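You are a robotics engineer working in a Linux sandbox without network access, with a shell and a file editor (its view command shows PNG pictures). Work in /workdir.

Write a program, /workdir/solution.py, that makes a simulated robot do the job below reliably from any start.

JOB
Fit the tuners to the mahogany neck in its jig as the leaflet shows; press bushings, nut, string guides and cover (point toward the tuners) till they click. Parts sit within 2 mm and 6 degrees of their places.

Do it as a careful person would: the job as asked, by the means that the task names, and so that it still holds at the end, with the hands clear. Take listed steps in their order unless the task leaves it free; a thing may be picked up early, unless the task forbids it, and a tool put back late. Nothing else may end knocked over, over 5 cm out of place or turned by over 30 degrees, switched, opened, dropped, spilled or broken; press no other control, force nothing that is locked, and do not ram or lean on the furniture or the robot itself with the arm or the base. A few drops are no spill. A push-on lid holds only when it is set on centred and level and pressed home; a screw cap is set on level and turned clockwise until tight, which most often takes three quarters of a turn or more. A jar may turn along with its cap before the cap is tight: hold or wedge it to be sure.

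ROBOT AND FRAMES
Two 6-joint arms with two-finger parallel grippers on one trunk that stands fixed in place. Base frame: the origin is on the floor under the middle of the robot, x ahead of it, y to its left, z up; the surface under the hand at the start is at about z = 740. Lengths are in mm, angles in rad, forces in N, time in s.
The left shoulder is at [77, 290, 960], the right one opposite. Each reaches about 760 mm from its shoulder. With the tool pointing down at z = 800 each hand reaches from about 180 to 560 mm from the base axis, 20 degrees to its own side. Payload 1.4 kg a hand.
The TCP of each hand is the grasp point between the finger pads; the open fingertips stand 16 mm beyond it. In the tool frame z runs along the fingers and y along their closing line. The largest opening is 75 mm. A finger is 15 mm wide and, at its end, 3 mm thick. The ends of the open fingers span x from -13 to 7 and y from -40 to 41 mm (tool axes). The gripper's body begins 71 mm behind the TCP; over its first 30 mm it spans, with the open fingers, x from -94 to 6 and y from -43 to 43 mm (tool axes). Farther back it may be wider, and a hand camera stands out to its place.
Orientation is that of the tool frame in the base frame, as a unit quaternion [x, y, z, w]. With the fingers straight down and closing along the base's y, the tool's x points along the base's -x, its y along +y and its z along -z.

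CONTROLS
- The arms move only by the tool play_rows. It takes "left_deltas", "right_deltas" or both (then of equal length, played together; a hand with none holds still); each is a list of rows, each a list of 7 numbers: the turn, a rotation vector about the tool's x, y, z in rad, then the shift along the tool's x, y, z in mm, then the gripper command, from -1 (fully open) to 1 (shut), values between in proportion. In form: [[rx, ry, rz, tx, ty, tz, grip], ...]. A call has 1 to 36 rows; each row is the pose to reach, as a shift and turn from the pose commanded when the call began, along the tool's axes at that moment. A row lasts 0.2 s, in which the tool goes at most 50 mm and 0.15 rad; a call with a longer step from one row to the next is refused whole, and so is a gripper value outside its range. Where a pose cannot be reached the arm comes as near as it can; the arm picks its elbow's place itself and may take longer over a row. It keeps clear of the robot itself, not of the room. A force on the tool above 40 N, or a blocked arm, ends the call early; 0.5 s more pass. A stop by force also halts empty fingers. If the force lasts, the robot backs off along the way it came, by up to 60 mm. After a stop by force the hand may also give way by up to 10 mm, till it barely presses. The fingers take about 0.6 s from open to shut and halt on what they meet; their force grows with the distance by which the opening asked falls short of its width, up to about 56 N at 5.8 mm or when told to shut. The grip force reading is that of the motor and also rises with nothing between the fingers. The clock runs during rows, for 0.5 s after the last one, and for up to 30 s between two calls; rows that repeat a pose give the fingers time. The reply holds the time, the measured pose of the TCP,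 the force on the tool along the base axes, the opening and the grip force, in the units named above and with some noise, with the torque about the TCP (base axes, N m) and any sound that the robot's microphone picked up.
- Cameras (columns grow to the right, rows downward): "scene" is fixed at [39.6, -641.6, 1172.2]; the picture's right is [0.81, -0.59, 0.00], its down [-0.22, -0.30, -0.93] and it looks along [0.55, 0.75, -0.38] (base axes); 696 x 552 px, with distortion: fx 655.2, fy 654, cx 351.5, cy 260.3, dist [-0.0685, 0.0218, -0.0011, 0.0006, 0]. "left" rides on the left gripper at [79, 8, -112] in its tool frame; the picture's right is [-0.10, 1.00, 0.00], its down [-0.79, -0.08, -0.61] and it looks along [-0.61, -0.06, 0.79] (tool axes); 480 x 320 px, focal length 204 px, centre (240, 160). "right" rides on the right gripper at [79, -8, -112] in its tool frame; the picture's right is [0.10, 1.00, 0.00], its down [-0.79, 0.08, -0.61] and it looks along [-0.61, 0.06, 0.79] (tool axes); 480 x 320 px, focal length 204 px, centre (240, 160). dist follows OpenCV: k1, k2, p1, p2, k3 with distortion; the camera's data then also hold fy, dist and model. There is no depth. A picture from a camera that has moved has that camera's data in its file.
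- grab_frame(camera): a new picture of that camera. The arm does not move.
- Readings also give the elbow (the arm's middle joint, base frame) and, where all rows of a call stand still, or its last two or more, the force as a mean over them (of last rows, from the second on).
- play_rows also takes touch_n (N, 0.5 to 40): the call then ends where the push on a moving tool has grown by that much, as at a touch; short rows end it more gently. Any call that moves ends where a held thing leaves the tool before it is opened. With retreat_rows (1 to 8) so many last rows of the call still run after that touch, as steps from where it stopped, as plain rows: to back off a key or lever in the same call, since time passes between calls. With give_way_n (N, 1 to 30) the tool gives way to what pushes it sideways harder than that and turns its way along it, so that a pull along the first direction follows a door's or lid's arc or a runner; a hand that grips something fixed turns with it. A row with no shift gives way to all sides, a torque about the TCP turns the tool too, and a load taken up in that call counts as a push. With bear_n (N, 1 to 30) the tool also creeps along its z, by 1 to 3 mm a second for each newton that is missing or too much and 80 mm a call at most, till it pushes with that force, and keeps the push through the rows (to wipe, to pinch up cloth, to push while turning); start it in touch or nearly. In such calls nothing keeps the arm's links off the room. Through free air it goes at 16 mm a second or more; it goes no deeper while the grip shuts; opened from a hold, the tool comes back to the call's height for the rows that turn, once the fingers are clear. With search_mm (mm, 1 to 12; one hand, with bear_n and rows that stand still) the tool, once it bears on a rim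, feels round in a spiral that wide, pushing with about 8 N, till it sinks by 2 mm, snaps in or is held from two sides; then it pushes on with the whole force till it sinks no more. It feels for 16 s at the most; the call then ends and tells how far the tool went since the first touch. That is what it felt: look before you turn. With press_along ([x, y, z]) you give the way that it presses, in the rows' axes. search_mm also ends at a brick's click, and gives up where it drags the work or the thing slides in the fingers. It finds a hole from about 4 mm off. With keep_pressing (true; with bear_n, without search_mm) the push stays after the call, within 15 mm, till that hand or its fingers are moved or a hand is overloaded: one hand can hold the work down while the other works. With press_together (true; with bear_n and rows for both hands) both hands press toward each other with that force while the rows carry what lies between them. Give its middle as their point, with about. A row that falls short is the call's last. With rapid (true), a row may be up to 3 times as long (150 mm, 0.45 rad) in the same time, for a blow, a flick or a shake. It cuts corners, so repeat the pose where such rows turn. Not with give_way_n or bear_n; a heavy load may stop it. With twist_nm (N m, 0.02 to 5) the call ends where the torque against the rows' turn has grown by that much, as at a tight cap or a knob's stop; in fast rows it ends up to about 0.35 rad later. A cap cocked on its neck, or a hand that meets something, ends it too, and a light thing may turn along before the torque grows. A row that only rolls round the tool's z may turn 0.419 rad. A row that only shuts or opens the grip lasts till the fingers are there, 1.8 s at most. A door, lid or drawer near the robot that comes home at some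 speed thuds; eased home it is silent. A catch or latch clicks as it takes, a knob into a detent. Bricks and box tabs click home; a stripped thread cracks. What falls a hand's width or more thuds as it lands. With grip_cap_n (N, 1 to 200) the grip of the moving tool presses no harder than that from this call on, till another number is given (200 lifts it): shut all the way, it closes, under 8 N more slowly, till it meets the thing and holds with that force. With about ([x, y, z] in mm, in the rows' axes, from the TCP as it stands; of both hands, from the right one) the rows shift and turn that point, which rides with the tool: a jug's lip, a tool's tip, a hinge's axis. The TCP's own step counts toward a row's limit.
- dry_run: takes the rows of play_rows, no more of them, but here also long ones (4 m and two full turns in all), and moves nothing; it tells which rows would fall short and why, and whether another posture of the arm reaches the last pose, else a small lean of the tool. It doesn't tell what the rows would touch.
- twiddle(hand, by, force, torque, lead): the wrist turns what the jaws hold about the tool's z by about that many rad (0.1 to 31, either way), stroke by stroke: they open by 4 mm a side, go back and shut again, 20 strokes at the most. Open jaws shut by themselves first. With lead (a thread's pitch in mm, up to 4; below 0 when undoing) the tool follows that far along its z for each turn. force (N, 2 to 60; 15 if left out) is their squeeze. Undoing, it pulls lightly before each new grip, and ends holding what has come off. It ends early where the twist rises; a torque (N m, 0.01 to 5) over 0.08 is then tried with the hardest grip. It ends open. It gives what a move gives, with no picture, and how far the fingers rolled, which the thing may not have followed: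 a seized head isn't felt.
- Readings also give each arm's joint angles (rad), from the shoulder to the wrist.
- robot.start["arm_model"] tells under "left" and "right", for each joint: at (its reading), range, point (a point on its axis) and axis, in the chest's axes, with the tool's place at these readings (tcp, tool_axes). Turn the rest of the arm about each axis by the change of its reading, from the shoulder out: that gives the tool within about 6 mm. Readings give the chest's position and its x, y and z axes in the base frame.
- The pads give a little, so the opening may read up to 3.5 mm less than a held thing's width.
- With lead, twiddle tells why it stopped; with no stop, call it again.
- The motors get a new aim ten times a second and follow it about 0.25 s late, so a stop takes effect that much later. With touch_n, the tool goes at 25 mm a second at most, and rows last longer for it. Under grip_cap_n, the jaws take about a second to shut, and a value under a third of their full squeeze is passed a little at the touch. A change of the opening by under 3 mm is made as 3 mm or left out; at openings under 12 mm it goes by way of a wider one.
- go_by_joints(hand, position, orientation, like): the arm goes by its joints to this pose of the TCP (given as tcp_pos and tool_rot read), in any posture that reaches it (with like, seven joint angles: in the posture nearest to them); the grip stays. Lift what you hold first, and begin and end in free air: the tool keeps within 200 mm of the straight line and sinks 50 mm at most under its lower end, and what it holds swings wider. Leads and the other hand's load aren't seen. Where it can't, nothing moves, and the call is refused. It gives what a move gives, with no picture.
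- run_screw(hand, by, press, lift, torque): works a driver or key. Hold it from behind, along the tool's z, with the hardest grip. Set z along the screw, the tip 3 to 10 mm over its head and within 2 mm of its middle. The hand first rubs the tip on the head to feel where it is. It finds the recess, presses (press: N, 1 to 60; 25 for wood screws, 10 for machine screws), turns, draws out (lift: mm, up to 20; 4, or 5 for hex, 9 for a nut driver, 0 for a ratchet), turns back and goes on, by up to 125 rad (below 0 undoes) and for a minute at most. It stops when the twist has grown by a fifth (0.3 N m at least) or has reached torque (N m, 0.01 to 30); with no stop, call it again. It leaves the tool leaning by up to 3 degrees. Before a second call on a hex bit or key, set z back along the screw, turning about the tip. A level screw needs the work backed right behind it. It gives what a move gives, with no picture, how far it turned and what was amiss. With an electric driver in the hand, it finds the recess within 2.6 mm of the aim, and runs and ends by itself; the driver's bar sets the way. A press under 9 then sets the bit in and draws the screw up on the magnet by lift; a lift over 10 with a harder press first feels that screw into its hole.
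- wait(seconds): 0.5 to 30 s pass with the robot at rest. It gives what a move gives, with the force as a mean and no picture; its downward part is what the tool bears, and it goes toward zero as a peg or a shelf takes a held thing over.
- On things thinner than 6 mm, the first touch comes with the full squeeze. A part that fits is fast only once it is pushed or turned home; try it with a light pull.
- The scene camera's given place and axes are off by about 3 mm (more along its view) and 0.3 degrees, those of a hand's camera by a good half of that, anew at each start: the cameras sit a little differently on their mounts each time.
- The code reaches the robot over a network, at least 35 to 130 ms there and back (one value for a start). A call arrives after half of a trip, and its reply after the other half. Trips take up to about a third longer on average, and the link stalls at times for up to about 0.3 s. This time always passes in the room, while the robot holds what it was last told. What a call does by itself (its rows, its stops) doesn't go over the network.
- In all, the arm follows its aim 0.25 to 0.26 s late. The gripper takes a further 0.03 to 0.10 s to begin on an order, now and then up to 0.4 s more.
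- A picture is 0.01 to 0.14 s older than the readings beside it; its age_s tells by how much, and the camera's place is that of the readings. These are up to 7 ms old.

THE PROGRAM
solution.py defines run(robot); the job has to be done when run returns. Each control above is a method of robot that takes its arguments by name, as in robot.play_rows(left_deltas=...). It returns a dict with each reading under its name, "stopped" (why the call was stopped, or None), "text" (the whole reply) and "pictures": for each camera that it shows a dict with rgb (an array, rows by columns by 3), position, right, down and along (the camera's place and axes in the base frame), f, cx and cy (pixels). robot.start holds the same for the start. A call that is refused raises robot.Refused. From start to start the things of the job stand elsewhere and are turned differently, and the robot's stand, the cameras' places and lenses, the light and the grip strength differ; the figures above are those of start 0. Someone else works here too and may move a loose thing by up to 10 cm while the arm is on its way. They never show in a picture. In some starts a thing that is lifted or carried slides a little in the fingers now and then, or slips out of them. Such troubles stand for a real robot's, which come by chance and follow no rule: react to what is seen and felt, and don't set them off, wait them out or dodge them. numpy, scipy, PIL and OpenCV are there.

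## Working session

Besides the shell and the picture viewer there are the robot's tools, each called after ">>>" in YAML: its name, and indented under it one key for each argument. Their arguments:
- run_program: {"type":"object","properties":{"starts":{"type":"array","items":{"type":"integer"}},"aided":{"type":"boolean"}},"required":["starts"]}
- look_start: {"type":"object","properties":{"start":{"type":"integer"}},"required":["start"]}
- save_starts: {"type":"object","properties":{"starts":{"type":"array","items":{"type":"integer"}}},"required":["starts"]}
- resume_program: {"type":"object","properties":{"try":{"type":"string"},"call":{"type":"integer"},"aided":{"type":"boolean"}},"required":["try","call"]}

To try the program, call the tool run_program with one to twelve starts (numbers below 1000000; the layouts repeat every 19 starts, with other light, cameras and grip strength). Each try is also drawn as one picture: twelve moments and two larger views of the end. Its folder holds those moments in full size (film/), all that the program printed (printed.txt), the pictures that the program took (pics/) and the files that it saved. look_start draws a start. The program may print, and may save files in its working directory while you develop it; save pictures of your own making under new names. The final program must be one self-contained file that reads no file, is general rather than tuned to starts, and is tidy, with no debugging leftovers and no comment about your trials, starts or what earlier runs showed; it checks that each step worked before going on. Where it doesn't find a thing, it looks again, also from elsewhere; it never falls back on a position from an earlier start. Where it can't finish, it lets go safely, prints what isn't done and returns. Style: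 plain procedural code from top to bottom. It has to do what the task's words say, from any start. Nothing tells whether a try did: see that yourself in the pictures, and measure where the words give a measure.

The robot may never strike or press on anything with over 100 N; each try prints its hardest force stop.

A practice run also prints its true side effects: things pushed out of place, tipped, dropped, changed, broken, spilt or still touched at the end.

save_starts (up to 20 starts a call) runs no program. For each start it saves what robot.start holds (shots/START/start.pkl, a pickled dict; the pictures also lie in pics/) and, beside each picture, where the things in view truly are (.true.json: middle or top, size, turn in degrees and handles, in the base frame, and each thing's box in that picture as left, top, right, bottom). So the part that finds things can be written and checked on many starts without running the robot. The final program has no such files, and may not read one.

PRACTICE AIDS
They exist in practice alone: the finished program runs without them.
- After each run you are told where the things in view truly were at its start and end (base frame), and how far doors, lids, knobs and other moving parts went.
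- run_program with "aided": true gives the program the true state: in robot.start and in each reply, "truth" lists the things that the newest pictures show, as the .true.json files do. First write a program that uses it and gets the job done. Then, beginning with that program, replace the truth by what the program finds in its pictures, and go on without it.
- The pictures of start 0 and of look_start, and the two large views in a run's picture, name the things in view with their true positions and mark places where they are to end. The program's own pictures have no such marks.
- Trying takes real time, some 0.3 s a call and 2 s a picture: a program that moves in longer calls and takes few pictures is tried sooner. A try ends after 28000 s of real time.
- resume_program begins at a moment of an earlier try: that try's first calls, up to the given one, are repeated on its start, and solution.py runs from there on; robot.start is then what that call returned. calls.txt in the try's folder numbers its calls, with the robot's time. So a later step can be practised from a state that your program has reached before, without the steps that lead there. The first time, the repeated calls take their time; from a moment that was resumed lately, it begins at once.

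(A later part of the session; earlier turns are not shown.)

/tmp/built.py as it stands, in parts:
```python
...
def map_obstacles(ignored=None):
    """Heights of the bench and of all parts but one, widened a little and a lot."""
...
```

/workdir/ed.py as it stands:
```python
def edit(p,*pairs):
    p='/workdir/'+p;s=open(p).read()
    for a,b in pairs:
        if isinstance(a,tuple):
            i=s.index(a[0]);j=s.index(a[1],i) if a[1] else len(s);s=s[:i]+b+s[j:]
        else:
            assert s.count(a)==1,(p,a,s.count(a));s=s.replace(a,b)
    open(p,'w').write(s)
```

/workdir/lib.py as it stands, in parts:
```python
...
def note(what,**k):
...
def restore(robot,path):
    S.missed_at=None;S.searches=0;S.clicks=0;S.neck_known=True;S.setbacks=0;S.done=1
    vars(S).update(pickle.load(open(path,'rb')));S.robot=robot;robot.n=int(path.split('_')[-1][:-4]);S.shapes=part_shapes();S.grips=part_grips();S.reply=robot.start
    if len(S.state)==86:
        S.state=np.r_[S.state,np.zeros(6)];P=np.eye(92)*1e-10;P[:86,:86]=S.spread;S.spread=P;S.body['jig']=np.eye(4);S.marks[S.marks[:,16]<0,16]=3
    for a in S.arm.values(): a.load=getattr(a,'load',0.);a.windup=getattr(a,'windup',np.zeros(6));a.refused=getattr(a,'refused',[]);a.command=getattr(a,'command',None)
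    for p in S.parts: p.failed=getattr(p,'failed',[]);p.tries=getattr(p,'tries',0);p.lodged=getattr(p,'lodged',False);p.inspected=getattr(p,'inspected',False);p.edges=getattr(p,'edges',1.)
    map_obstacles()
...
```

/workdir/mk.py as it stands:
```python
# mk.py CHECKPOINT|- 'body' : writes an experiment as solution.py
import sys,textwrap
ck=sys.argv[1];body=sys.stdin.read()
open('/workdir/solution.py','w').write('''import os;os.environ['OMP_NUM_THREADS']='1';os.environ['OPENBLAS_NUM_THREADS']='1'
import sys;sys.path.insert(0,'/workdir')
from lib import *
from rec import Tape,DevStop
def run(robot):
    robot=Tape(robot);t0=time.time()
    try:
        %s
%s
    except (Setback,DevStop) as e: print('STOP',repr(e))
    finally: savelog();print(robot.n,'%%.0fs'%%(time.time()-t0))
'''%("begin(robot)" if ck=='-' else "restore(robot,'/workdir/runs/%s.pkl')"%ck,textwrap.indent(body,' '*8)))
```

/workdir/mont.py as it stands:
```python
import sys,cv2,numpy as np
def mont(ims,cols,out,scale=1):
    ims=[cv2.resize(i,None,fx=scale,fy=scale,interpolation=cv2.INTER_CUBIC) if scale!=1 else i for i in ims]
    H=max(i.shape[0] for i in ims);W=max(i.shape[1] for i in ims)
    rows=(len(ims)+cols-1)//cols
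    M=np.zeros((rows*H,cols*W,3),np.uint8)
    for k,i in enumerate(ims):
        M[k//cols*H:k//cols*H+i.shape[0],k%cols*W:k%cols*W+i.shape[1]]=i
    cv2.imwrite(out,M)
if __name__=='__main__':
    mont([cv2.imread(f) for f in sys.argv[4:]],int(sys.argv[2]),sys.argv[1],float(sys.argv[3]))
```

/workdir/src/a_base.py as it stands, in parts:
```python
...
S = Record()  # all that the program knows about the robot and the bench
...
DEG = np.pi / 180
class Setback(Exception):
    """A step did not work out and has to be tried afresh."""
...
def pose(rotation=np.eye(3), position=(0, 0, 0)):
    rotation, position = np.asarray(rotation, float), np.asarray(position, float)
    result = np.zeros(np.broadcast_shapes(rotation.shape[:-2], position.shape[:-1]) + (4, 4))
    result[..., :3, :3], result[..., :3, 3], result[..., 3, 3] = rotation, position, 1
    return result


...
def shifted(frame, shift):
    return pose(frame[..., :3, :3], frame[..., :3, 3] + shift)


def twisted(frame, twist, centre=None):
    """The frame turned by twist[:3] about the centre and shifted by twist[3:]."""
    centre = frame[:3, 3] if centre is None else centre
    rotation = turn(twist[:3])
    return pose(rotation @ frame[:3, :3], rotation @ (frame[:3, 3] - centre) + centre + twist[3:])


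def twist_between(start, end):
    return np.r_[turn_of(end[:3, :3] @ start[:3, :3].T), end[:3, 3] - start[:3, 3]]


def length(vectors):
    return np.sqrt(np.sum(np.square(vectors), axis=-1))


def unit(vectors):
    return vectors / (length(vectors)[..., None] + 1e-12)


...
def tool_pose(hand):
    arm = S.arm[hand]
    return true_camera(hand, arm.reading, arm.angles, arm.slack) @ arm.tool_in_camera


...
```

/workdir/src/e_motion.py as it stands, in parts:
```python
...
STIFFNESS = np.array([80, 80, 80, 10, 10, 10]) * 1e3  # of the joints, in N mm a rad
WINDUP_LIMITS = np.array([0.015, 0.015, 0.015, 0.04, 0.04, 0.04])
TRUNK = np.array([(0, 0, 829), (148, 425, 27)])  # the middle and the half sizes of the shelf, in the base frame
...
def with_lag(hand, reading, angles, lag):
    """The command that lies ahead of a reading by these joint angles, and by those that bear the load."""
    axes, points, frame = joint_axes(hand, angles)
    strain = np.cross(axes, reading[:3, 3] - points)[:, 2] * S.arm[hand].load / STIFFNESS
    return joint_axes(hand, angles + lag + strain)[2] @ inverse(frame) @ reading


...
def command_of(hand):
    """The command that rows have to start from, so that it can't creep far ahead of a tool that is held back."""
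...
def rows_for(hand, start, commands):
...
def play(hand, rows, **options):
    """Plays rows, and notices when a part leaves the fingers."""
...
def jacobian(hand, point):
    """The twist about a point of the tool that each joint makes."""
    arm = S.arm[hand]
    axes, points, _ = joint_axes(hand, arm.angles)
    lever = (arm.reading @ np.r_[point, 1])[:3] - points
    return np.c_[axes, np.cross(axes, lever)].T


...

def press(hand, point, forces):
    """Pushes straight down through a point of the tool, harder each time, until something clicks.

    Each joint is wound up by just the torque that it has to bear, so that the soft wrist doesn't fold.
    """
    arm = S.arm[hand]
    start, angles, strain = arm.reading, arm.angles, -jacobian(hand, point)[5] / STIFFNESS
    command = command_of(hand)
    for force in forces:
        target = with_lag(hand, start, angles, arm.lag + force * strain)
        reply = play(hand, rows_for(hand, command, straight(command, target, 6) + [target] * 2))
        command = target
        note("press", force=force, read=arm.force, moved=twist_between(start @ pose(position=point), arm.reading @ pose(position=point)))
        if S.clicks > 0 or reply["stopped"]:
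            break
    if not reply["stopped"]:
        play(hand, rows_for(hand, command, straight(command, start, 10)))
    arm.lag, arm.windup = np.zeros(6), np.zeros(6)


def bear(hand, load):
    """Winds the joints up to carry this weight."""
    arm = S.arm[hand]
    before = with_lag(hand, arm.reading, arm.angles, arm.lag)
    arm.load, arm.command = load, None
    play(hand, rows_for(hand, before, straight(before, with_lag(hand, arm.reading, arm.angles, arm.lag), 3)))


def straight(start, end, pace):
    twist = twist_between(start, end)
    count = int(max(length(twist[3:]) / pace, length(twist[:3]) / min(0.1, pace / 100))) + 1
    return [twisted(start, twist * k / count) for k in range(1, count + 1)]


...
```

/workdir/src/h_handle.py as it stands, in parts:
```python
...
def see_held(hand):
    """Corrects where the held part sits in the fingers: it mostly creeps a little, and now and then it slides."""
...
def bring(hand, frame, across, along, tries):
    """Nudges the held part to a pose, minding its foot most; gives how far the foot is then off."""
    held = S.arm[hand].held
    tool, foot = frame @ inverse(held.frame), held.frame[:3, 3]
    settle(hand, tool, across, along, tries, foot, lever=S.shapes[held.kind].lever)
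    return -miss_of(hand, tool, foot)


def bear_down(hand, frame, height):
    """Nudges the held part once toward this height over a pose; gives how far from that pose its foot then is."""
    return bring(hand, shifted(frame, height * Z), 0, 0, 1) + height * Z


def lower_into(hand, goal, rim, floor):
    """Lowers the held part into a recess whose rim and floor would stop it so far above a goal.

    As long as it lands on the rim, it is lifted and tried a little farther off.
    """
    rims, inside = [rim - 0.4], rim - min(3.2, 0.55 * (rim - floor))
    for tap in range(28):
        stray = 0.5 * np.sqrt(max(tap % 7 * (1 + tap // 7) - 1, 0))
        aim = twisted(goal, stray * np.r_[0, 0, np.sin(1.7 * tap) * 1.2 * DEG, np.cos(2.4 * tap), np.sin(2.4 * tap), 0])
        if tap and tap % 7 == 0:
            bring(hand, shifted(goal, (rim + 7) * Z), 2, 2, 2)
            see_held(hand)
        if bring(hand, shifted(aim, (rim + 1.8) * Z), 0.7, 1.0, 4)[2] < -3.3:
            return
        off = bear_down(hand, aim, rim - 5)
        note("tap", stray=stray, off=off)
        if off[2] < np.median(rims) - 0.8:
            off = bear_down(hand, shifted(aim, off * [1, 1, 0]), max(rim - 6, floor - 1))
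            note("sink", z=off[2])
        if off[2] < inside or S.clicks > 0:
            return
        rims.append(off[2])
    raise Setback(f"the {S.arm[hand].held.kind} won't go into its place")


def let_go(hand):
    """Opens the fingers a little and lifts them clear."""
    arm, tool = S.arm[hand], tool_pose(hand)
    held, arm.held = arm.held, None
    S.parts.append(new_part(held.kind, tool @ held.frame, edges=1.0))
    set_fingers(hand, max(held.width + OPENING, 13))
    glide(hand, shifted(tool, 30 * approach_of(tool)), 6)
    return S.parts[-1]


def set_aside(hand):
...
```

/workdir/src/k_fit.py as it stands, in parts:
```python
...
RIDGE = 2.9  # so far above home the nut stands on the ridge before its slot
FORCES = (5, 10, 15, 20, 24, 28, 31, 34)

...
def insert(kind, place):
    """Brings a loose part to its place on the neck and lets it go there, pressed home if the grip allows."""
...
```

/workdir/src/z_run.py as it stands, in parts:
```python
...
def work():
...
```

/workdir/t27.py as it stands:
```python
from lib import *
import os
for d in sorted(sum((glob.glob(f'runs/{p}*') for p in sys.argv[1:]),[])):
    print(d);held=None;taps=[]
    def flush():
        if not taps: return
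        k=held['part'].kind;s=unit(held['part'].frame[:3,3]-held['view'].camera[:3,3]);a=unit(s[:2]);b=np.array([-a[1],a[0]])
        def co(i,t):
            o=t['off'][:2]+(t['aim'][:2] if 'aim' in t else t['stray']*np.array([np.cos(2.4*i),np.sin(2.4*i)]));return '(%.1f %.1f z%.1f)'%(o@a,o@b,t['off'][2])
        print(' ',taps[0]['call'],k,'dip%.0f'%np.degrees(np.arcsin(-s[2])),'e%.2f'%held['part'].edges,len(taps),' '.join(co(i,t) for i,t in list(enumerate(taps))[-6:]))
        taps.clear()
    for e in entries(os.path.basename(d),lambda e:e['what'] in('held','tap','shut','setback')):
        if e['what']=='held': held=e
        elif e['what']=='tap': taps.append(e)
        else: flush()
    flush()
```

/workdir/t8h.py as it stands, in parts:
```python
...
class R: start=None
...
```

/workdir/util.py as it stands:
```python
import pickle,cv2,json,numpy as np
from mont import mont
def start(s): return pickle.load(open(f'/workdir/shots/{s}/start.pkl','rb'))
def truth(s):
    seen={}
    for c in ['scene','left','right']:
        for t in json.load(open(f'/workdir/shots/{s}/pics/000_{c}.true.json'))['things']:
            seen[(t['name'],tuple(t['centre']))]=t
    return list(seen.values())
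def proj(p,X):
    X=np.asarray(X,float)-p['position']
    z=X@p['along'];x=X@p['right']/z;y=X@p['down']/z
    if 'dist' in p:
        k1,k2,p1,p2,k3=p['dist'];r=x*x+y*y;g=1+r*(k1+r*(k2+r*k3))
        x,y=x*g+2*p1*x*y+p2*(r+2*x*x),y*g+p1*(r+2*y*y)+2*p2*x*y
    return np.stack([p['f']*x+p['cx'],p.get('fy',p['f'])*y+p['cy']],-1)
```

```bash
cd /workdir && python t27.py 055 051 2>&1 | cut -c1-230
```

```text
runs/051_start0
  124 far tuner dip40 e0.40 7 (5.6 -0.7 z6.7) (3.2 -2.8 z6.8) (1.0 1.6 z4.8) (-0.1 -0.1 z6.4) (0.9 -1.7 z6.0) (0.9 2.7 z3.5)
  205 far tuner dip82 e0.38 4 (-0.5 -1.0 z4.5) (-2.8 -2.4 z5.7) (-4.1 -3.0 z9.5) (-1.7 -2.1 z4.4)
  263 far tuner dip35 e0.35 8 (1.0 -0.3 z6.5) (2.2 -0.1 z6.5) (-1.2 0.8 z4.8) (6.3 -1.6 z6.7) (0.3 1.5 z4.8) (-1.2 0.4 z4.7)
  353 near tuner dip72 e0.36 4 (-0.6 -1.2 z4.7) (-0.7 -1.5 z5.1) (-1.0 -1.1 z4.8) (-0.9 -2.1 z2.3)
  413 near tuner dip42 e0.36 1 (0.5 0.8 z0.6)
  456 near tuner dip37 e0.42 1 (2.2 -0.0 z3.0)
  746 bushing dip37 e0.43 1 (0.6 0.3 z2.3)
  817 bushing dip59 e0.41 1 (-0.2 -0.1 z2.6)
  890 bushing dip32 e0.41 1 (1.6 -0.1 z3.1)
  960 bushing dip37 e0.58 2 (3.0 0.6 z5.3) (0.9 -0.3 z1.0)
  1029 bushing dip2 e0.62 1 (1.3 0.2 z4.6)
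  1101 bushing dip38 e0.54 1 (1.9 -0.2 z3.6)
  1219 nut dip12 e0.54 26 (3.9 -2.2 z6.7) (-0.7 5.8 z7.0) (-1.9 -1.6 z6.6) (6.4 2.4 z6.6) (-3.9 2.2 z6.0) (2.7 -4.6 z6.9)
  1387 nut dip64 e0.81 2 (-1.2 -3.7 z6.7) (0.4 -3.0 z3.2)
  1505 cover dip36 e0.57 26 (5.0 -1.4 z2.7) (-0.3 6.1 z3.6) (-2.5 -1.4 z3.3) (5.3 2.0 z2.8) (-4.4 1.2 z3.5) (2.1 -5.2 z3.5)
  1803 cover dip36 e0.53 5 (0.3 1.2 z2.6) (-0.0 1.6 z3.0) (1.4 0.1 z1.2) (-2.1 1.6 z3.1) (1.4 -0.7 z0.8)
  2055 guide dip10 e0.54 1 (1.7 -0.2 z2.2)
  2195 guide dip74 e0.56 1 (-0.4 -1.9 z4.7)
runs/051_start2
  121 far tuner dip62 e0.50 1 (0.1 0.4 z1.2)
  170 far tuner dip62 e0.42 18 (-2.1 0.0 z6.6) (4.9 -2.4 z6.5) (-2.3 4.2 z6.7) (-2.6 -2.9 z6.9) (4.1 1.3 z4.5) (-0.2 2.2 z4.2)
  302 far tuner dip83 e0.47 26 (3.1 4.0 z3.9) (-3.4 -0.0 z5.4) (4.4 0.1 z4.2) (0.4 4.1 z4.0) (-1.9 -2.5 z5.5) (4.8 3.5 z3.8)
  479 far tuner dip62 e0.45 1 (0.2 -1.1 z1.3)
  538 far tuner dip62 e0.41 1 (13.1 -6.6 z3.9)
  654 far tuner dip56 e0.53 1 (11.0 -15.6 z-8.4)
runs/051_start3
  119 far tuner dip45 e0.52 5 (0.0 -2.1 z7.3) (0.9 -1.5 z6.8) (0.2 -1.2 z6.8) (1.6 -0.9 z6.9) (-1.4 2.4 z1.7)
  348 far tuner dip72 e0.51 7 (-1.7 1.3 z6.6) (-0.4 0.5 z5.2) (1.1 -2.1 z5.1) (-1.1 0.6 z5.4) (-1.3 -6.5 z6.4) (1.4 0.2 z3.2)
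  455 far tuner dip42 e0.39 1 (0.1 0.2 z3.1)
  503 near tuner dip46 e0.34 5 (0.6 -0.2 z4.6) (1.4 0.2 z5.0) (-0.7 -1.4 z5.3) (1.3 1.1 z4.5) (-0.0 1.4 z3.4)
  566 near tuner dip17 e0.38 5 (1.5 1.3 z4.7) (0.5 1.8 z5.0) (1.5 3.9 z6.4) (-0.3 2.1 z4.1) (-1.0 0.7 z4.2)
  630 near tuner dip71 e0.53 2 (-1.2 3.7 z6.1) (-0.2 -0.8 z0.5)
  1038 bushing dip20 e0.59 2 (1.3 4.9 z5.8) (1.8 1.2 z4.5)
  1115 bushing dip60 e0.50 10 (-0.7 0.1 z4.5) (1.4 2.6 z4.6) (-2.5 1.8 z5.0) (2.1 -0.6 z4.9) (0.7 2.9 z4.3) (-1.6 -1.5 z1.9)
  1226 bushing dip36 e0.58 10 (-1.2 1.1 z6.3) (1.4 -0.9 z5.7) (3.4 3.0 z6.2) (-2.2 -1.1 z6.5) (4.9 -0.8 z6.2) (-0.6 1.9 z4.5)
  1366 bushing dip58 e0.49 2 (0.9 1.2 z4.9) (-0.5 -0.1 z3.6)
  1449 bushing dip58 e0.49 1 (0.6 -0.4 z1.9)
  1703 bushing dip81 e0.69 7 (-0.3 -1.8 z5.9) (0.4 -2.8 z6.2) (1.0 -1.8 z6.3) (-1.8 -0.3 z6.0) (0.2 -3.9 z6.3) (0.8 -0.3 z5.2)
runs/051_start9
  117 far tuner dip36 e0.39 10 (-1.5 0.8 z5.3) (2.8 -2.5 z6.8) (0.5 2.5 z5.5) (-1.1 -2.0 z7.1) (1.9 -0.4 z6.4) (-1.4 2.9 z2.4)
  257 far tuner dip25 e0.37 26 (-1.7 -4.3 z6.0) (4.4 1.3 z5.4) (-1.0 2.4 z5.1) (6.6 -1.6 z5.6) (2.5 6.1 z5.7) (-1.2 -0.9 z6.1)
  442 far tuner dip34 e0.38 13 (-2.6 -0.7 z6.3) (5.5 -0.4 z6.6) (-1.1 0.0 z5.8) (-0.4 -2.7 z6.0) (3.0 3.1 z5.1) (-2.1 0.4 z4.6)
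runs/055_start13
  128 far tuner dip25 e0.48 1 (1.3 -0.0 z2.7)
  171 far tuner dip31 e0.47 1 (0.1 -0.2 z3.4)
  231 far tuner dip18 e0.47 1 (0.7 0.6 z1.8)
  277 near tuner dip40 e0.51 2 (3.3 0.0 z7.0) (-1.1 0.7 z1.4)
  327 near tuner dip37 e0.46 2 (1.5 -2.9 z6.9) (-1.5 0.4 z1.5)
  423 near tuner dip31 e0.44 1 (0.1 0.0 z3.8)
  716 bushing dip21 e0.56 11 (0.2 -1.0 z17.3) (2.0 1.6 z17.6) (0.8 0.5 z17.3) (3.8 1.0 z21.9) (0.1 0.8 z16.7) (2.1 -0.6 z16.6)
  834 bushing dip38 e0.43 2 (0.4 0.7 z16.8) (1.4 -0.3 z13.9)
  925 bushing dip9 e0.52 1 (0.5 -0.7 z13.3)
  1197 bushing dip19 e0.58 1 (2.0 -0.1 z16.5)
  1431 bushing dip21 e0.60 1 (2.0 -0.4 z16.3)
runs/055_start2
  116 far tuner dip62 e0.57 1 (0.1 0.3 z0.7)
  172 far tuner dip61 e0.56 1 (0.9 -0.3 z1.4)
  216 far tuner dip77 e0.63 1 (0.3 -0.3 z2.3)
  261 near tuner dip62 e0.55 1 (-0.4 0.2 z3.5)
  307 near tuner dip63 e0.54 1 (0.3 0.2 z1.0)
  394 near tuner dip62 e0.52 1 (0.3 0.7 z0.8)
  538 bushing dip59 e0.52 1 (-0.5 -1.0 z15.1)
  651 bushing dip81 e0.71 1 (0.7 -0.4 z15.3)
  732 bushing dip87 e0.47 5 (-2.6 1.9 z17.8) (-1.1 1.0 z17.2) (0.3 0.9 z17.9) (0.4 0.5 z17.3) (-0.7 -0.6 z14.5)
runs/055_start3
  124 far tuner dip71 e0.55 1 (0.9 -0.5 z0.5)
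  199 far tuner dip42 e0.62 1 (0.6 0.4 z2.9)
  243 far tuner dip40 e0.63 2 (2.7 -0.1 z5.9) (0.9 -0.2 z4.2)
  298 near tuner dip62 e0.52 1 (-0.7 -0.1 z1.1)
  343 near tuner dip18 e0.45 1 (0.8 0.3 z2.6)
  435 near tuner dip72 e0.50 2 (0.0 1.5 z5.8) (-0.5 -0.5 z-0.2)
  632 bushing dip19 e0.57 6 (-0.0 0.1 z17.5) (0.3 0.7 z17.8) (1.3 1.1 z17.6) (1.2 3.4 z18.9) (-0.6 1.6 z18.2) (2.1 -0.2 z14.7)
  729 bushing dip58 e0.50 5 (-0.6 3.1 z17.6) (0.3 5.1 z17.4) (-0.1 1.9 z17.6) (-0.5 1.2 z17.3) (-0.3 0.2 z15.6)
  815 bushing dip37 e0.57 1 (-0.1 0.4 z14.1)
runs/055_start9
  119 far tuner dip35 e0.47 3 (1.1 -0.3 z6.0) (0.6 0.6 z5.0) (-0.4 -0.3 z1.3)
  177 far tuner dip78 e0.63 1 (-0.0 0.0 z2.0)
  232 far tuner dip25 e0.49 28 (1.0 2.3 z6.8) (7.8 -0.3 z7.0) (1.2 2.1 z7.5) (0.8 0.9 z7.2) (6.3 0.5 z7.2) (-1.7 1.9 z7.0)
  434 far tuner dip31 e0.42 2 (1.8 0.3 z3.6) (0.3 0.1 z1.8)
  484 near tuner dip36 e0.49 2 (1.0 2.1 z4.9) (0.6 -0.7 z1.1)
  542 near tuner dip42 e0.45 3 (1.6 -0.2 z5.2) (0.6 0.1 z4.3) (-0.6 0.7 z0.9)
  629 near tuner dip35 e0.50 4 (0.2 1.0 z4.4) (3.8 0.0 z6.7) (2.7 0.5 z6.2) (-0.3 0.1 z0.6)
  832 bushing dip32 e0.48 1 (0.5 -0.1 z15.8)
  937 bushing dip70 e0.55 2 (-0.9 -2.0 z17.0) (0.5 -0.6 z13.7)
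  1017 bushing dip31 e0.38 3 (1.2 1.0 z17.8) (2.0 -0.9 z17.8) (-0.5 0.8 z12.9)
```

```bash
cd /workdir && cat src/i_job.py && sed -n 1,182p src/j_neck.py
```

```text
# ---------------------------------------------------------------- the tuners

POCKET_FLOOR, POCKET_DEPTH, POST_OFFSET = 759.7, 5.3, 1.8
TUNER_LIMITS = (2.4, -2.0, 2.0, 4.5 * DEG)


def tuner_place(x, y):
    return "far tuner" if x > 0 else "near tuner", S.body["jig"] @ pose(turn(Z * np.pi * (x < 0)), (x, y + POST_OFFSET, POCKET_FLOOR))


def part_at(kind, goal):
    """The part of this kind that is fitted at a goal, or None."""
    return next((part for part in S.parts if part.fitted and part.kind == kind and length(part.frame[:3, 3] - goal[:3, 3]) < 12), None)


def seat_tuner(x, y):
    part = found_in_place(*tuner_place(x, y), POCKET_DEPTH)
    if part is None:
        hand = fetch(*tuner_place(x, y))
        hold_over(hand, tuner_place(x, y)[1][None], POCKET_DEPTH + 7)
        goal = tuner_place(x, y)[1]
        lower_into(hand, goal, POCKET_DEPTH, 0)
        bring(hand, goal, 1.5, 0.7, 2)
        part = let_go(hand)
        disturb("jig", [0, 0, 0.0005, 0.2, 0.2, 0], 240 * Y)
    confirm(part, tuner_place(x, y)[1], POCKET_DEPTH, *TUNER_LIMITS)


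def seat_tuners():
    """Fills the nest, the far row first, and then looks whether all six tuners are still in place."""
    for x, y in sorted(POSTS, key=lambda post: -post[0]):
        if not part_at(*tuner_place(x, y)):
            accomplish("a tuner", tuner_place(x, y)[0], seat_tuner, x, y)
            checkpoint("a tuner")
    map_obstacles()
    views = close_views(S.body["jig"][:3, 3] + 775 * Z, 50, 3)
    for x, y in POSTS:
        part = part_at(*tuner_place(x, y))
        seen = refit(part.kind, views, part.frame, np.diag([0.02, 0.02, 0.05, 1, 1, 0.5]), star([0, 0, 0, 1.5, 1.5, 0]))
        note("seated", part=seen, off=twist_between(tuner_place(x, y)[1], seen.frame))
        part.fitted = is_there(seen) and sits_well(seen.frame, tuner_place(x, y)[1], False, *TUNER_LIMITS)
        part.frame, part.lodged = seen.frame, is_there(seen) and not part.fitted
    if not all(part_at(*tuner_place(x, y)) for x, y in POSTS):
        raise Setback("a tuner has left its place")


# ---------------------------------------------------------------- the neck

NECK_WEIGHT, NECK_LEVEL, POST_TOP = 4.0, 770.3, 796.6
NECK_SEARCH = [(60, -330), (-60, -330), (-60, -170), (60, -170), (60, 0), (-60, 0), (-60, 200), (60, 200)]


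def neck_grip(start, goal):
    """The left tool's pose on the neck; it leans toward the robot as far as the reach demands."""
    choices = np.array([(yaw, pitch, lean) for yaw in (-90, 90) for pitch in range(-20, 31, 5) for lean in range(0, 37, 3)]) * DEG
    grips = np.array([pose(turn(-Y * lean) @ pointing_down(yaw, pitch), (0, NECK_BALANCE, 16 + 7 * lean)) for yaw, pitch, lean in choices])
    grips[:, 2, 3] += np.clip(TABLE + 4 - apply(start, NECK_BALANCE * Y[None])[0, 2], 0, 3)
    costs = 8 * choices[:, 2] ** 2 + 3 * (choices[:, 1] - 0.1) ** 2
    for frame, weight in ((start, 0.3), (shifted(start, 45 * Z), 0.3), (goal, 1), (shifted(goal, 45 * Z), 0.3)):
        costs += weight * (reach_cost("left", frame @ grips) + body_cost(frame @ grips, 70))
    if costs.min() == np.inf:
        raise Setback("the neck is out of reach")
    note("neckgrip", choice=choices[costs.argmin()] / DEG, cost=costs.min())
    return grips[costs.argmin()]


def neck_goal(lift=0.0):
    return S.body["jig"] @ pose(position=(0, POST_OFFSET, NECK_LEVEL + lift))


def neck_offsets(goal):
    """How far the neck's head, its middle and its heel are from where this pose has them."""
    points = np.outer([0, NECK_BALANCE, NECK_END], Y)
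    return apply(S.body["neck"], points) - apply(goal, points)


def neck_is_down(across=1.3):
    """Whether the neck lies true; the margin kept for errors of measurement shrinks with each setback."""
    (head, middle, _), across = neck_offsets(neck_goal()), min(across + 0.2 * S.setbacks, 1.9)
    return max(length(head[:2]), length(middle[:2])) < across and max(abs(head[2]), abs(middle[2])) < 1.5


def neck_is_on_posts():
    head = neck_offsets(neck_goal())[0]
    return length(head[:2]) < 4 and head[2] < POST_TOP - NECK_LEVEL - 3.5


def see_neck():
    """Measures where the neck lies, by views of its head, its middle and its heel; seeks it if it has moved."""
    known = S.body["neck"]
    for sought in (False, True):
        if sought:
            x, y = apply(known, NECK_BALANCE * Y[None])[0, :2]
            targets = [(np.clip(x + i, -110, 130), np.clip(y + j, -250, 480)) for i, j in NECK_SEARCH]
            find_neck(overview(np.array(targets), 250), (x, y, 765), (110, 110, 25), (0.07, 0.5, 0.5))
        disturb("neck", [0.003, 0.02, 0.005, 1.5, 1.5, 1], NECK_BALANCE * Y)
        disturb("jig", [0, 0, 0.001, 0.4, 0.4, 0], 240 * Y)
        views = overview(apply(S.body["neck"], np.outer([-45, 60, 250, 490], Y))[:, :2], 210)
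        note("neck", views=views, off=list(neck_offsets(neck_goal())), neck=dg(S.body["neck"]), truth_=trf("mahog", 0))
        if sum(view.neck_matches for view in views) > 70 * len(views) > 0:
            return
    S.body["neck"] = known
    raise Setback("the neck isn't to be found")


def see_carried_neck(hands, doubt=1.0):
    """Measures how the neck hangs in the left hand, whose arm flexes under the load."""
    arm, state, part = S.arm["left"], ARM_STATE["left"], BODY_STATE["neck"]
    S.body["neck"] = tool_pose("left") @ arm.held.frame
    S.spread[state, state][-6:, -6:] += np.diag(2 * doubt * REMAINDER) ** 2
    modes, carried = error_modes("left", arm.reading, arm.angles, arm.slack), np.eye(STATE_SIZE)
    modes[3:] += np.cross(modes[:3].T, S.body["neck"][:3, 3] - tool_pose("left")[:3, 3]).T
    carried[part], carried[part, state] = 0, modes
    S.spread = carried @ S.spread @ carried.T
    disturb("neck", [0.02, 0.015 * doubt, 0.002 * doubt, 0.4 * doubt, 2.5, 0.4 * doubt], NECK_BALANCE * Y)
    for hand in hands:
        look(hand)
    note("carried", views=[S.seen[hand] for hand in hands], off=list(neck_offsets(neck_goal())), roll=dg(S.body["neck"])[1] / DEG)
    arm.held.frame = inverse(tool_pose("left")) @ S.body["neck"]


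def steer_neck(frame):
    held = S.arm["left"].held
    nudge("left", frame @ inverse(held.frame), (held.frame @ [0, 80, 0, 1])[:3], [170, 60, 200])


def grasp_neck():
    arm, grip = S.arm["left"], neck_grip(S.body["neck"], neck_goal())
    tool = S.body["neck"] @ grip
    arm.grip = 1 - 70 / 37.5
    travel("left", shifted(tool, -45 * tool[:3, 2]))
    disturb("neck", [0.001, 0.005, 0.001, 1, 1, 0.3], NECK_BALANCE * Y)
    if look("left").neck_matches < 25:
        raise Setback("the neck isn't where it was")
    tool = S.body["neck"] @ grip
    glide("left", shifted(tool, -12 * tool[:3, 2]), 8)
    settle("left", tool, 1.5, 2, 4, np.zeros(3), pace=5)
    miss = miss_of("left", tool, np.zeros(3))
    if length(miss) > 6:
        raise Setback("the fingers don't get down beside the neck")
    set_fingers("left", 0)
    note("shut", miss=twist_between(tool, tool_pose("left")), width=arm.width)
    arm.held = Record(kind="neck", frame=inverse(tool_pose("left")) @ S.body["neck"], width=48)
    check_grip("left")
    see_carried_neck(["left"], 3)
    bear("left", NECK_WEIGHT)
    see_carried_neck(["left"], 2)


def release_neck(frame):
    """Lets the neck down the last bit to this pose, and takes the hand off it."""
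    steer_neck(shifted(frame, -Z))
    S.body["neck"] = frame
    bear("left", 0.0)
    S.arm["left"].held = None
    set_fingers("left", 66)
    tool = tool_pose("left")
    glide("left", shifted(tool, -45 * tool[:3, 2]), 8)


def carry_neck(frame, pace):
    if glide("left", frame @ inverse(S.arm["left"].held.frame), pace)["stopped"]:
        raise Setback("the neck met something on its way")
    see_carried_neck(["left"], 2)


def carry_neck_over(frame):
    """Lifts the neck clear of the posts, levels it and brings it over this pose."""
    middle, goal = (apply(each, NECK_BALANCE * Y[None])[0] for each in (S.body["neck"], frame))
    carry_neck(shifted(S.body["neck"], max(POST_TOP + 4 - middle[2], 8) * Z), 6)
    carry_neck(shifted(frame, np.r_[0.85 * (middle - goal)[:2], POST_TOP + 20 - goal[2]]), 8)
    carry_neck(shifted(frame, (POST_TOP + 18 - goal[2]) * Z), 10)


def put_neck_down():
    """Lets go of the neck where it is safe: on the posts if it is on them, or else on its cradle."""
    see_carried_neck(["left"], 2)
    frame = neck_goal() if neck_is_on_posts() else S.cradle
    if frame is S.cradle:
        carry_neck_over(frame)
    for lift in (10, 3, 3):
        steer_neck(shifted(frame, lift * Z))
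        see_carried_neck(["left"])
    release_neck(frame)


def lower_neck():
    """Steers the carried neck, watched by the right camera, over the posts and down on them."""
    clear, waited = POST_TOP - NECK_LEVEL, 0
    travel("right", viewpoint("right", neck_goal(clear + 10)[:3, 3], 200, steepness=17 * DEG)[0], np.inf)
    for _ in range(90):
        see_carried_neck(HANDS)
        head, middle, heel = neck_offsets(neck_goal())
        astray = max(length(head[:2]), abs(middle[0]) / 1.4) - 0.07 * waited
        if neck_is_on_posts():
            lift = max(head[2] - 9, 3)
            if head[2] < 5.5 and heel[2] < 6 and astray < 0.6:
                return
        elif astray < (0.9 if head[2] > clear + 1.5 else 1.6) and head[2] < clear + 7 and middle[2] > clear - 1.5:
            lift, waited = clear - 7, -1
        else:
            lift = clear + 4
        waited += lift in (3, clear + 4) or waited < 0
        steer_neck(neck_goal(lift))
    raise Setback("the neck won't go down over the posts")


def mount_neck():
    """Puts the neck on the tuners' posts, or sets it straight if it is on them."""
    see_neck()
    if S.setbacks and not neck_is_on_posts():
        if abs(neck_offsets(neck_goal())[0, 0]) < 95:
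            grasp_neck()
            put_neck_down()
            see_neck()
        seat_tuners()
    if not neck_is_down():
        grasp_neck()
        if not neck_is_on_posts():
            carry_neck_over(neck_goal())
        lower_neck()
        release_neck(neck_goal())
        see_neck()
    if not neck_is_down():
        raise Setback("the neck doesn't lie true")
    note_neck_in_place()
```

```bash
cd /workdir && cp -r src src_bak_056 && python - <<'E'
from ed import edit
edit('src/e_motion.py',(('def press(hand','def bear(hand'),'''def press(hand, point, peaks):
    """Pushes straight down through a point of the tool and eases off again, harder each time, until something clicks.

    Each joint is wound up by just the torque that it has to bear, so that the soft wrist doesn't fold.
    """
    arm = S.arm[hand]
    start, angles, strain = arm.reading, arm.angles, -jacobian(hand, point)[5] / STIFFNESS
    command = command_of(hand)
    swells = [PRELOAD + (peak - PRELOAD) * np.sin(np.linspace(0, np.pi, 30)) for peak in peaks]
    for forces in [np.linspace(0, PRELOAD, 8), *swells]:
        commands = [with_lag(hand, start, angles, arm.lag + force * strain) for force in forces]
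        reply = play(hand, rows_for(hand, command, commands))
        command = commands[-1]
        note("press", force=forces.max(), read=arm.force, moved=twist_between(start @ pose(position=point), arm.reading @ pose(position=point)))
        if S.clicks > 0 or reply["stopped"]:
            break
    if not reply["stopped"]:
        play(hand, rows_for(hand, command, straight(command, start, 10)))
    arm.lag, arm.windup = np.zeros(6), np.zeros(6)


'''),
('WINDUP_LIMITS = ','PRELOAD = 5.0  # the force with which the tool stays on a part between two pushes\nWINDUP_LIMITS = '))
edit('src/k_fit.py',('FORCES = (5, 10, 15, 20, 24, 28, 31, 34)','FORCES = (14, 20, 25, 30, 34)'))
edit('src/h_handle.py',(('def lower_into(','def let_go('),'''def lower_into(hand, goal, rim, floor):
    """Lowers the held part into a recess whose rim and floor would stop it so far above a goal.

    As long as it lands on the rim, it is lifted and tried where the recess is then likeliest to be,
    given that the camera tells least about distances along its line of sight.
    """
    sight = unit(goal[:3, 3] - (tool_pose(hand) @ S.arm[hand].mount)[:3, 3])
    strays = np.mgrid[-7:7.1:0.25, -7:7.1:0.25, :1].reshape(3, -1).T
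    odds = (2 + length(strays) ** 2 - 0.8 * (strays @ sight) ** 2) ** -2
    landings, depth = [rim - 0.4], min(3.2, 0.55 * (rim - floor))
    for tap in range(28):
        stray, level = strays[odds.argmax()], np.clip(np.median(landings) + 0.4, rim, rim + 1.5)
        aim = twisted(goal, np.r_[0, 0, 0.5 * DEG * np.sqrt(tap) * np.sin(1.7 * tap), stray])
        if tap and tap % 7 == 0:
            bring(hand, shifted(goal, (rim + 7) * Z), 2, 2, 2)
            see_held(hand)
        height = np.clip(max(landings[-3:]), rim, rim + 2.5) + 1.8
        over = bring(hand, shifted(aim, height * Z), 0.7, 1.0, 4)
        if over[2] + height < rim - 1.5:
            return
        off = bear_down(hand, aim, level - 5)
        note("tap", aim=stray, over=over, off=off)
        if off[2] < np.median(landings) - 0.8:
            off = bear_down(hand, shifted(aim, off * [1, 1, 0]), max(level - 6, floor - 1))
            note("sink", z=off[2])
        if off[2] < level - depth or S.clicks > 0:
            return
        landings.append(off[2])
        for touched in np.linspace(stray + over, stray + off, 3) * [1, 1, 0]:
            odds *= 1 - 0.3 * np.exp(-(length(strays - touched) / 1.1) ** 2)
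        odds *= 1 - 0.2 * np.exp(-(length(strays - stray) / 1.1) ** 2)
    raise Setback(f"the {S.arm[hand].held.kind} won't go into its place")


'''))
E
grep -n "mount" src/a_base.py src/b_views.py | head; sed -n '/^def call/,/^def /p' src/*.py; cat rec.py
python - <<'E'
import sys;sys.path.insert(0,'/workdir')
from t8h import *
restore(R(),'runs/055_start13/ck_880.pkl')
for p in S.parts: print(p.kind,p.fitted,p.frame[:3,3].round(1))
print(S.done)
E
```

```text
src/a_base.py:128:# The readings differ from the truth by joint offsets, sag, backlash, the camera's mount, the arm's
src/a_base.py:159:    return shifted(twisted(reading @ S.arm[hand].mount, twist, reading[:3, 3]), -S.origin)
src/a_base.py:178:def loosen(hand, amount):
src/a_base.py:181:    keep = np.sqrt(max(1 - amount, 0))
src/a_base.py:185:    S.spread[part, part] += np.diag(amount * REMAINDER**2)
src/a_base.py:224:        mount = pose(turn(turn_of(np.c_[right, np.cross(along, right), along])), [79, 8 * side, -112])
src/a_base.py:225:        S.arm[hand] = Record(model=robot.start["arm_model"][hand], mount=mount, tool_in_camera=inverse(mount),
src/b_views.py:98:    arm.mount = twisted(arm.mount, twist_between(arm.mount, inverse(arm.reading) @ given) / arm.pictures)
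src/b_views.py:99:    arm.reading = given @ inverse(arm.mount)
src/b_views.py:119:        camera, normal, pull, count = twisted(arm.mount, twist), prior.copy(), -prior @ twist, 0
def call(control, **arguments):
    """Uses one of the robot's controls, and counts the parts that are heard to click in and to pop out."""
    reply = getattr(S.robot, control)(**arguments)
    heard = " ".join(line for line in reply["text"].splitlines() if "heard" in line)
    S.clicks += ("snap" in heard or "click" in heard) - ("pop" in heard)
    return reply


def take_readings(reply):
# development: a stand-in for the robot that counts calls and keeps the truth
class DevStop(BaseException): pass
class Tape:
    def __init__(s,robot):
        s.r=robot;s.start=robot.start;s.Refused=robot.Refused;s.n=0;s.made=0;s.limit=4500;s.truth=robot.start.get('truth')
    def __getattr__(s,name):
        f=getattr(s.r,name)
        def g(**k):
            s.n+=1;s.made+=1
            if s.made>s.limit: raise DevStop
            r=f(**k)
            if r.get('truth'): s.truth=r['truth']
            x=[l for l in r['text'].split('\n') if l and not l.startswith(('left_','right_','chest','time_s','left joints','right joints','head pan','truth','pictures'))]
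            x=[l for l in x if not (l.startswith('stops so far'))]
            if name=='grab_frame': x=[l for l in x if 'heard' in l]
            if x and 'every row is in reach' not in x[0]:
                with open('log.txt','a') as o: print(s.n,'  >>',name,' | '.join(x)[:400],file=o)
            return r
        return g
cover False [-129.9  357.9  749.2]
nut False [-130.4  423.4  750.1]
bushing False [-94.1 179.5 740. ]
bushing False [-166.   252.8  740.2]
bushing False [-132.1  177.3  749.1]
bushing False [-156.6  -17.5  744.7]
guide False [-120.6  120.8  750.5]
guide False [-68.2 239.9 744.4]
far tuner True [ 20.8 -37.6 759.5]
far tuner True [ 20.9   2.4 759.5]
far tuner True [ 21.   42.4 759.4]
near tuner True [-21.2 -37.5 759.7]
near tuner True [-21.1   2.5 759.8]
near tuner True [-21.   42.5 759.7]
bushing True [ 20.7 -38.  779.6]
bushing True [ 20.8 -38.  778.4]
bushing True [-21.5 -37.2 779.8]
bushing True [-20.5 -38.  778.4]
5
```

```bash
cd /workdir && python - <<'E'
from ed import edit
edit('lib.py',("    map_obstacles()\ndef savelog","    S.parts=[p for k,p in enumerate(S.parts) if not any(q.kind==p.kind and length(q.frame[:3,3]-p.frame[:3,3])<3 for q in S.parts[k+1:])]\n    map_obstacles()\ndef savelog"))
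E
python mk.py 055_start13/ck_880 <<'E'
work()
E
```

```text
(no output)
```

>>> resume_program:
  try: "runs/055_start13"
  call: 880
  aided: true

```text
start 13: the program ran to its end; ended at 1903 s after 583 calls; force stops 0; side effects: none; picture: runs/057_start13/film.png
truly, at the start (base frame, mm): mahogany neck middle [652.0, 197.0, 777.0], turned -90.0 degrees; bass side tuner middle [416.0, -144.0, 767.0], turned -177.0 degrees; bass side tuner middle [518.0, -119.0, 763.0], turned -105.0 degrees; bass side tuner middle [715.0, -213.0, 758.0], turned -129.0 degrees; treble side tuner middle [418.0, -244.0, 767.0], turned -4.0 degrees; treble side tuner middle [475.0, -265.0, 767.0], turned 119.0 degrees; treble side tuner middle [590.0, -299.0, 760.0], turned -122.0 degrees; tuner bushing middle [414.0, 40.0, 753.0], turned -144.0 degrees; tuner bushing middle [410.0, 159.0, 753.0], turned 79.0 degrees; tuner bushing middle [442.0, -56.0, 746.0], turned -7.0 degrees; tuner bushing middle [376.0, 234.0, 744.0], turned 63.0 degrees; tuner bushing middle [382.0, -34.0, 746.0], turned -33.0 degrees; tuner bushing middle [448.0, 162.0, 744.0], turned -123.0 degrees; bone nut middle [412.0, 405.0, 754.0], turned -90.0 degrees; truss rod cover middle [412.0, 339.0, 754.0], turned -90.0 degrees; string guide middle [466.0, 223.0, 744.0], turned 170.0 degrees
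truly, at the end (base frame, mm): mahogany neck middle [543.0, 222.0, 783.0], turned -90.0 degrees; bass side tuner middle [578.0, -19.0, 777.0], turned -89.0 degrees; bass side tuner middle [578.0, -59.0, 777.0], turned -89.0 degrees; bass side tuner middle [578.0, 21.0, 777.0], turned -90.0 degrees; treble side tuner middle [506.0, -19.0, 777.0], turned 90.0 degrees; treble side tuner middle [506.0, -59.0, 777.0], turned 90.0 degrees; treble side tuner middle [507.0, 21.0, 777.0], turned 90.0 degrees; tuner bushing middle [521.0, -55.0, 783.0], turned -149.0 degrees; tuner bushing middle [542.0, 40.0, 790.0], turned -12.0 degrees; tuner bushing middle [563.0, -55.0, 783.0], turned 11.0 degrees; tuner bushing middle [563.0, -15.0, 783.0], turned 168.0 degrees; tuner bushing middle [521.0, -15.0, 783.0], turned -165.0 degrees; string guide middle [466.0, 223.0, 744.0], turned 170.0 degrees; string guide middle [417.0, 97.0, 753.0], turned 54.0 degrees; fittings board middle [411.0, 170.0, 748.0], turned -90.0 degrees; neck jig middle [542.0, 222.0, 755.0], turned -90.0 degrees
bushing 5: the bushing doesn't click
bushing 5: the bushing is stuck where no arm gets at it
bushing 5: the bushing is stuck where no arm gets at it
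bushing 5: the bushing is stuck where no arm gets at it
bushing 5: the bushing is stuck where no arm gets at it
bushing 5: the bushing is stuck where no arm gets at it
bushing 5: the bushing is stuck where no arm gets at it
bushing 5: the bushing is stuck where no arm gets at it
bushing 5: the bushing is stuck where no arm gets at it
bushing 5: the bushing is stuck where no arm gets at it
bushing 5: the bushing is stuck where no arm gets at it
bushing 5: the bushing is stuck where no arm gets at it
bushing 5: the bushing is stuck where no arm gets at it
bushing 5: the bushing is stuck where no arm gets at it
Not done: bushing 5, bushing 6, the nut, the cover, string guide 1, string guide 2, the last check of the neck
1463 621s
```

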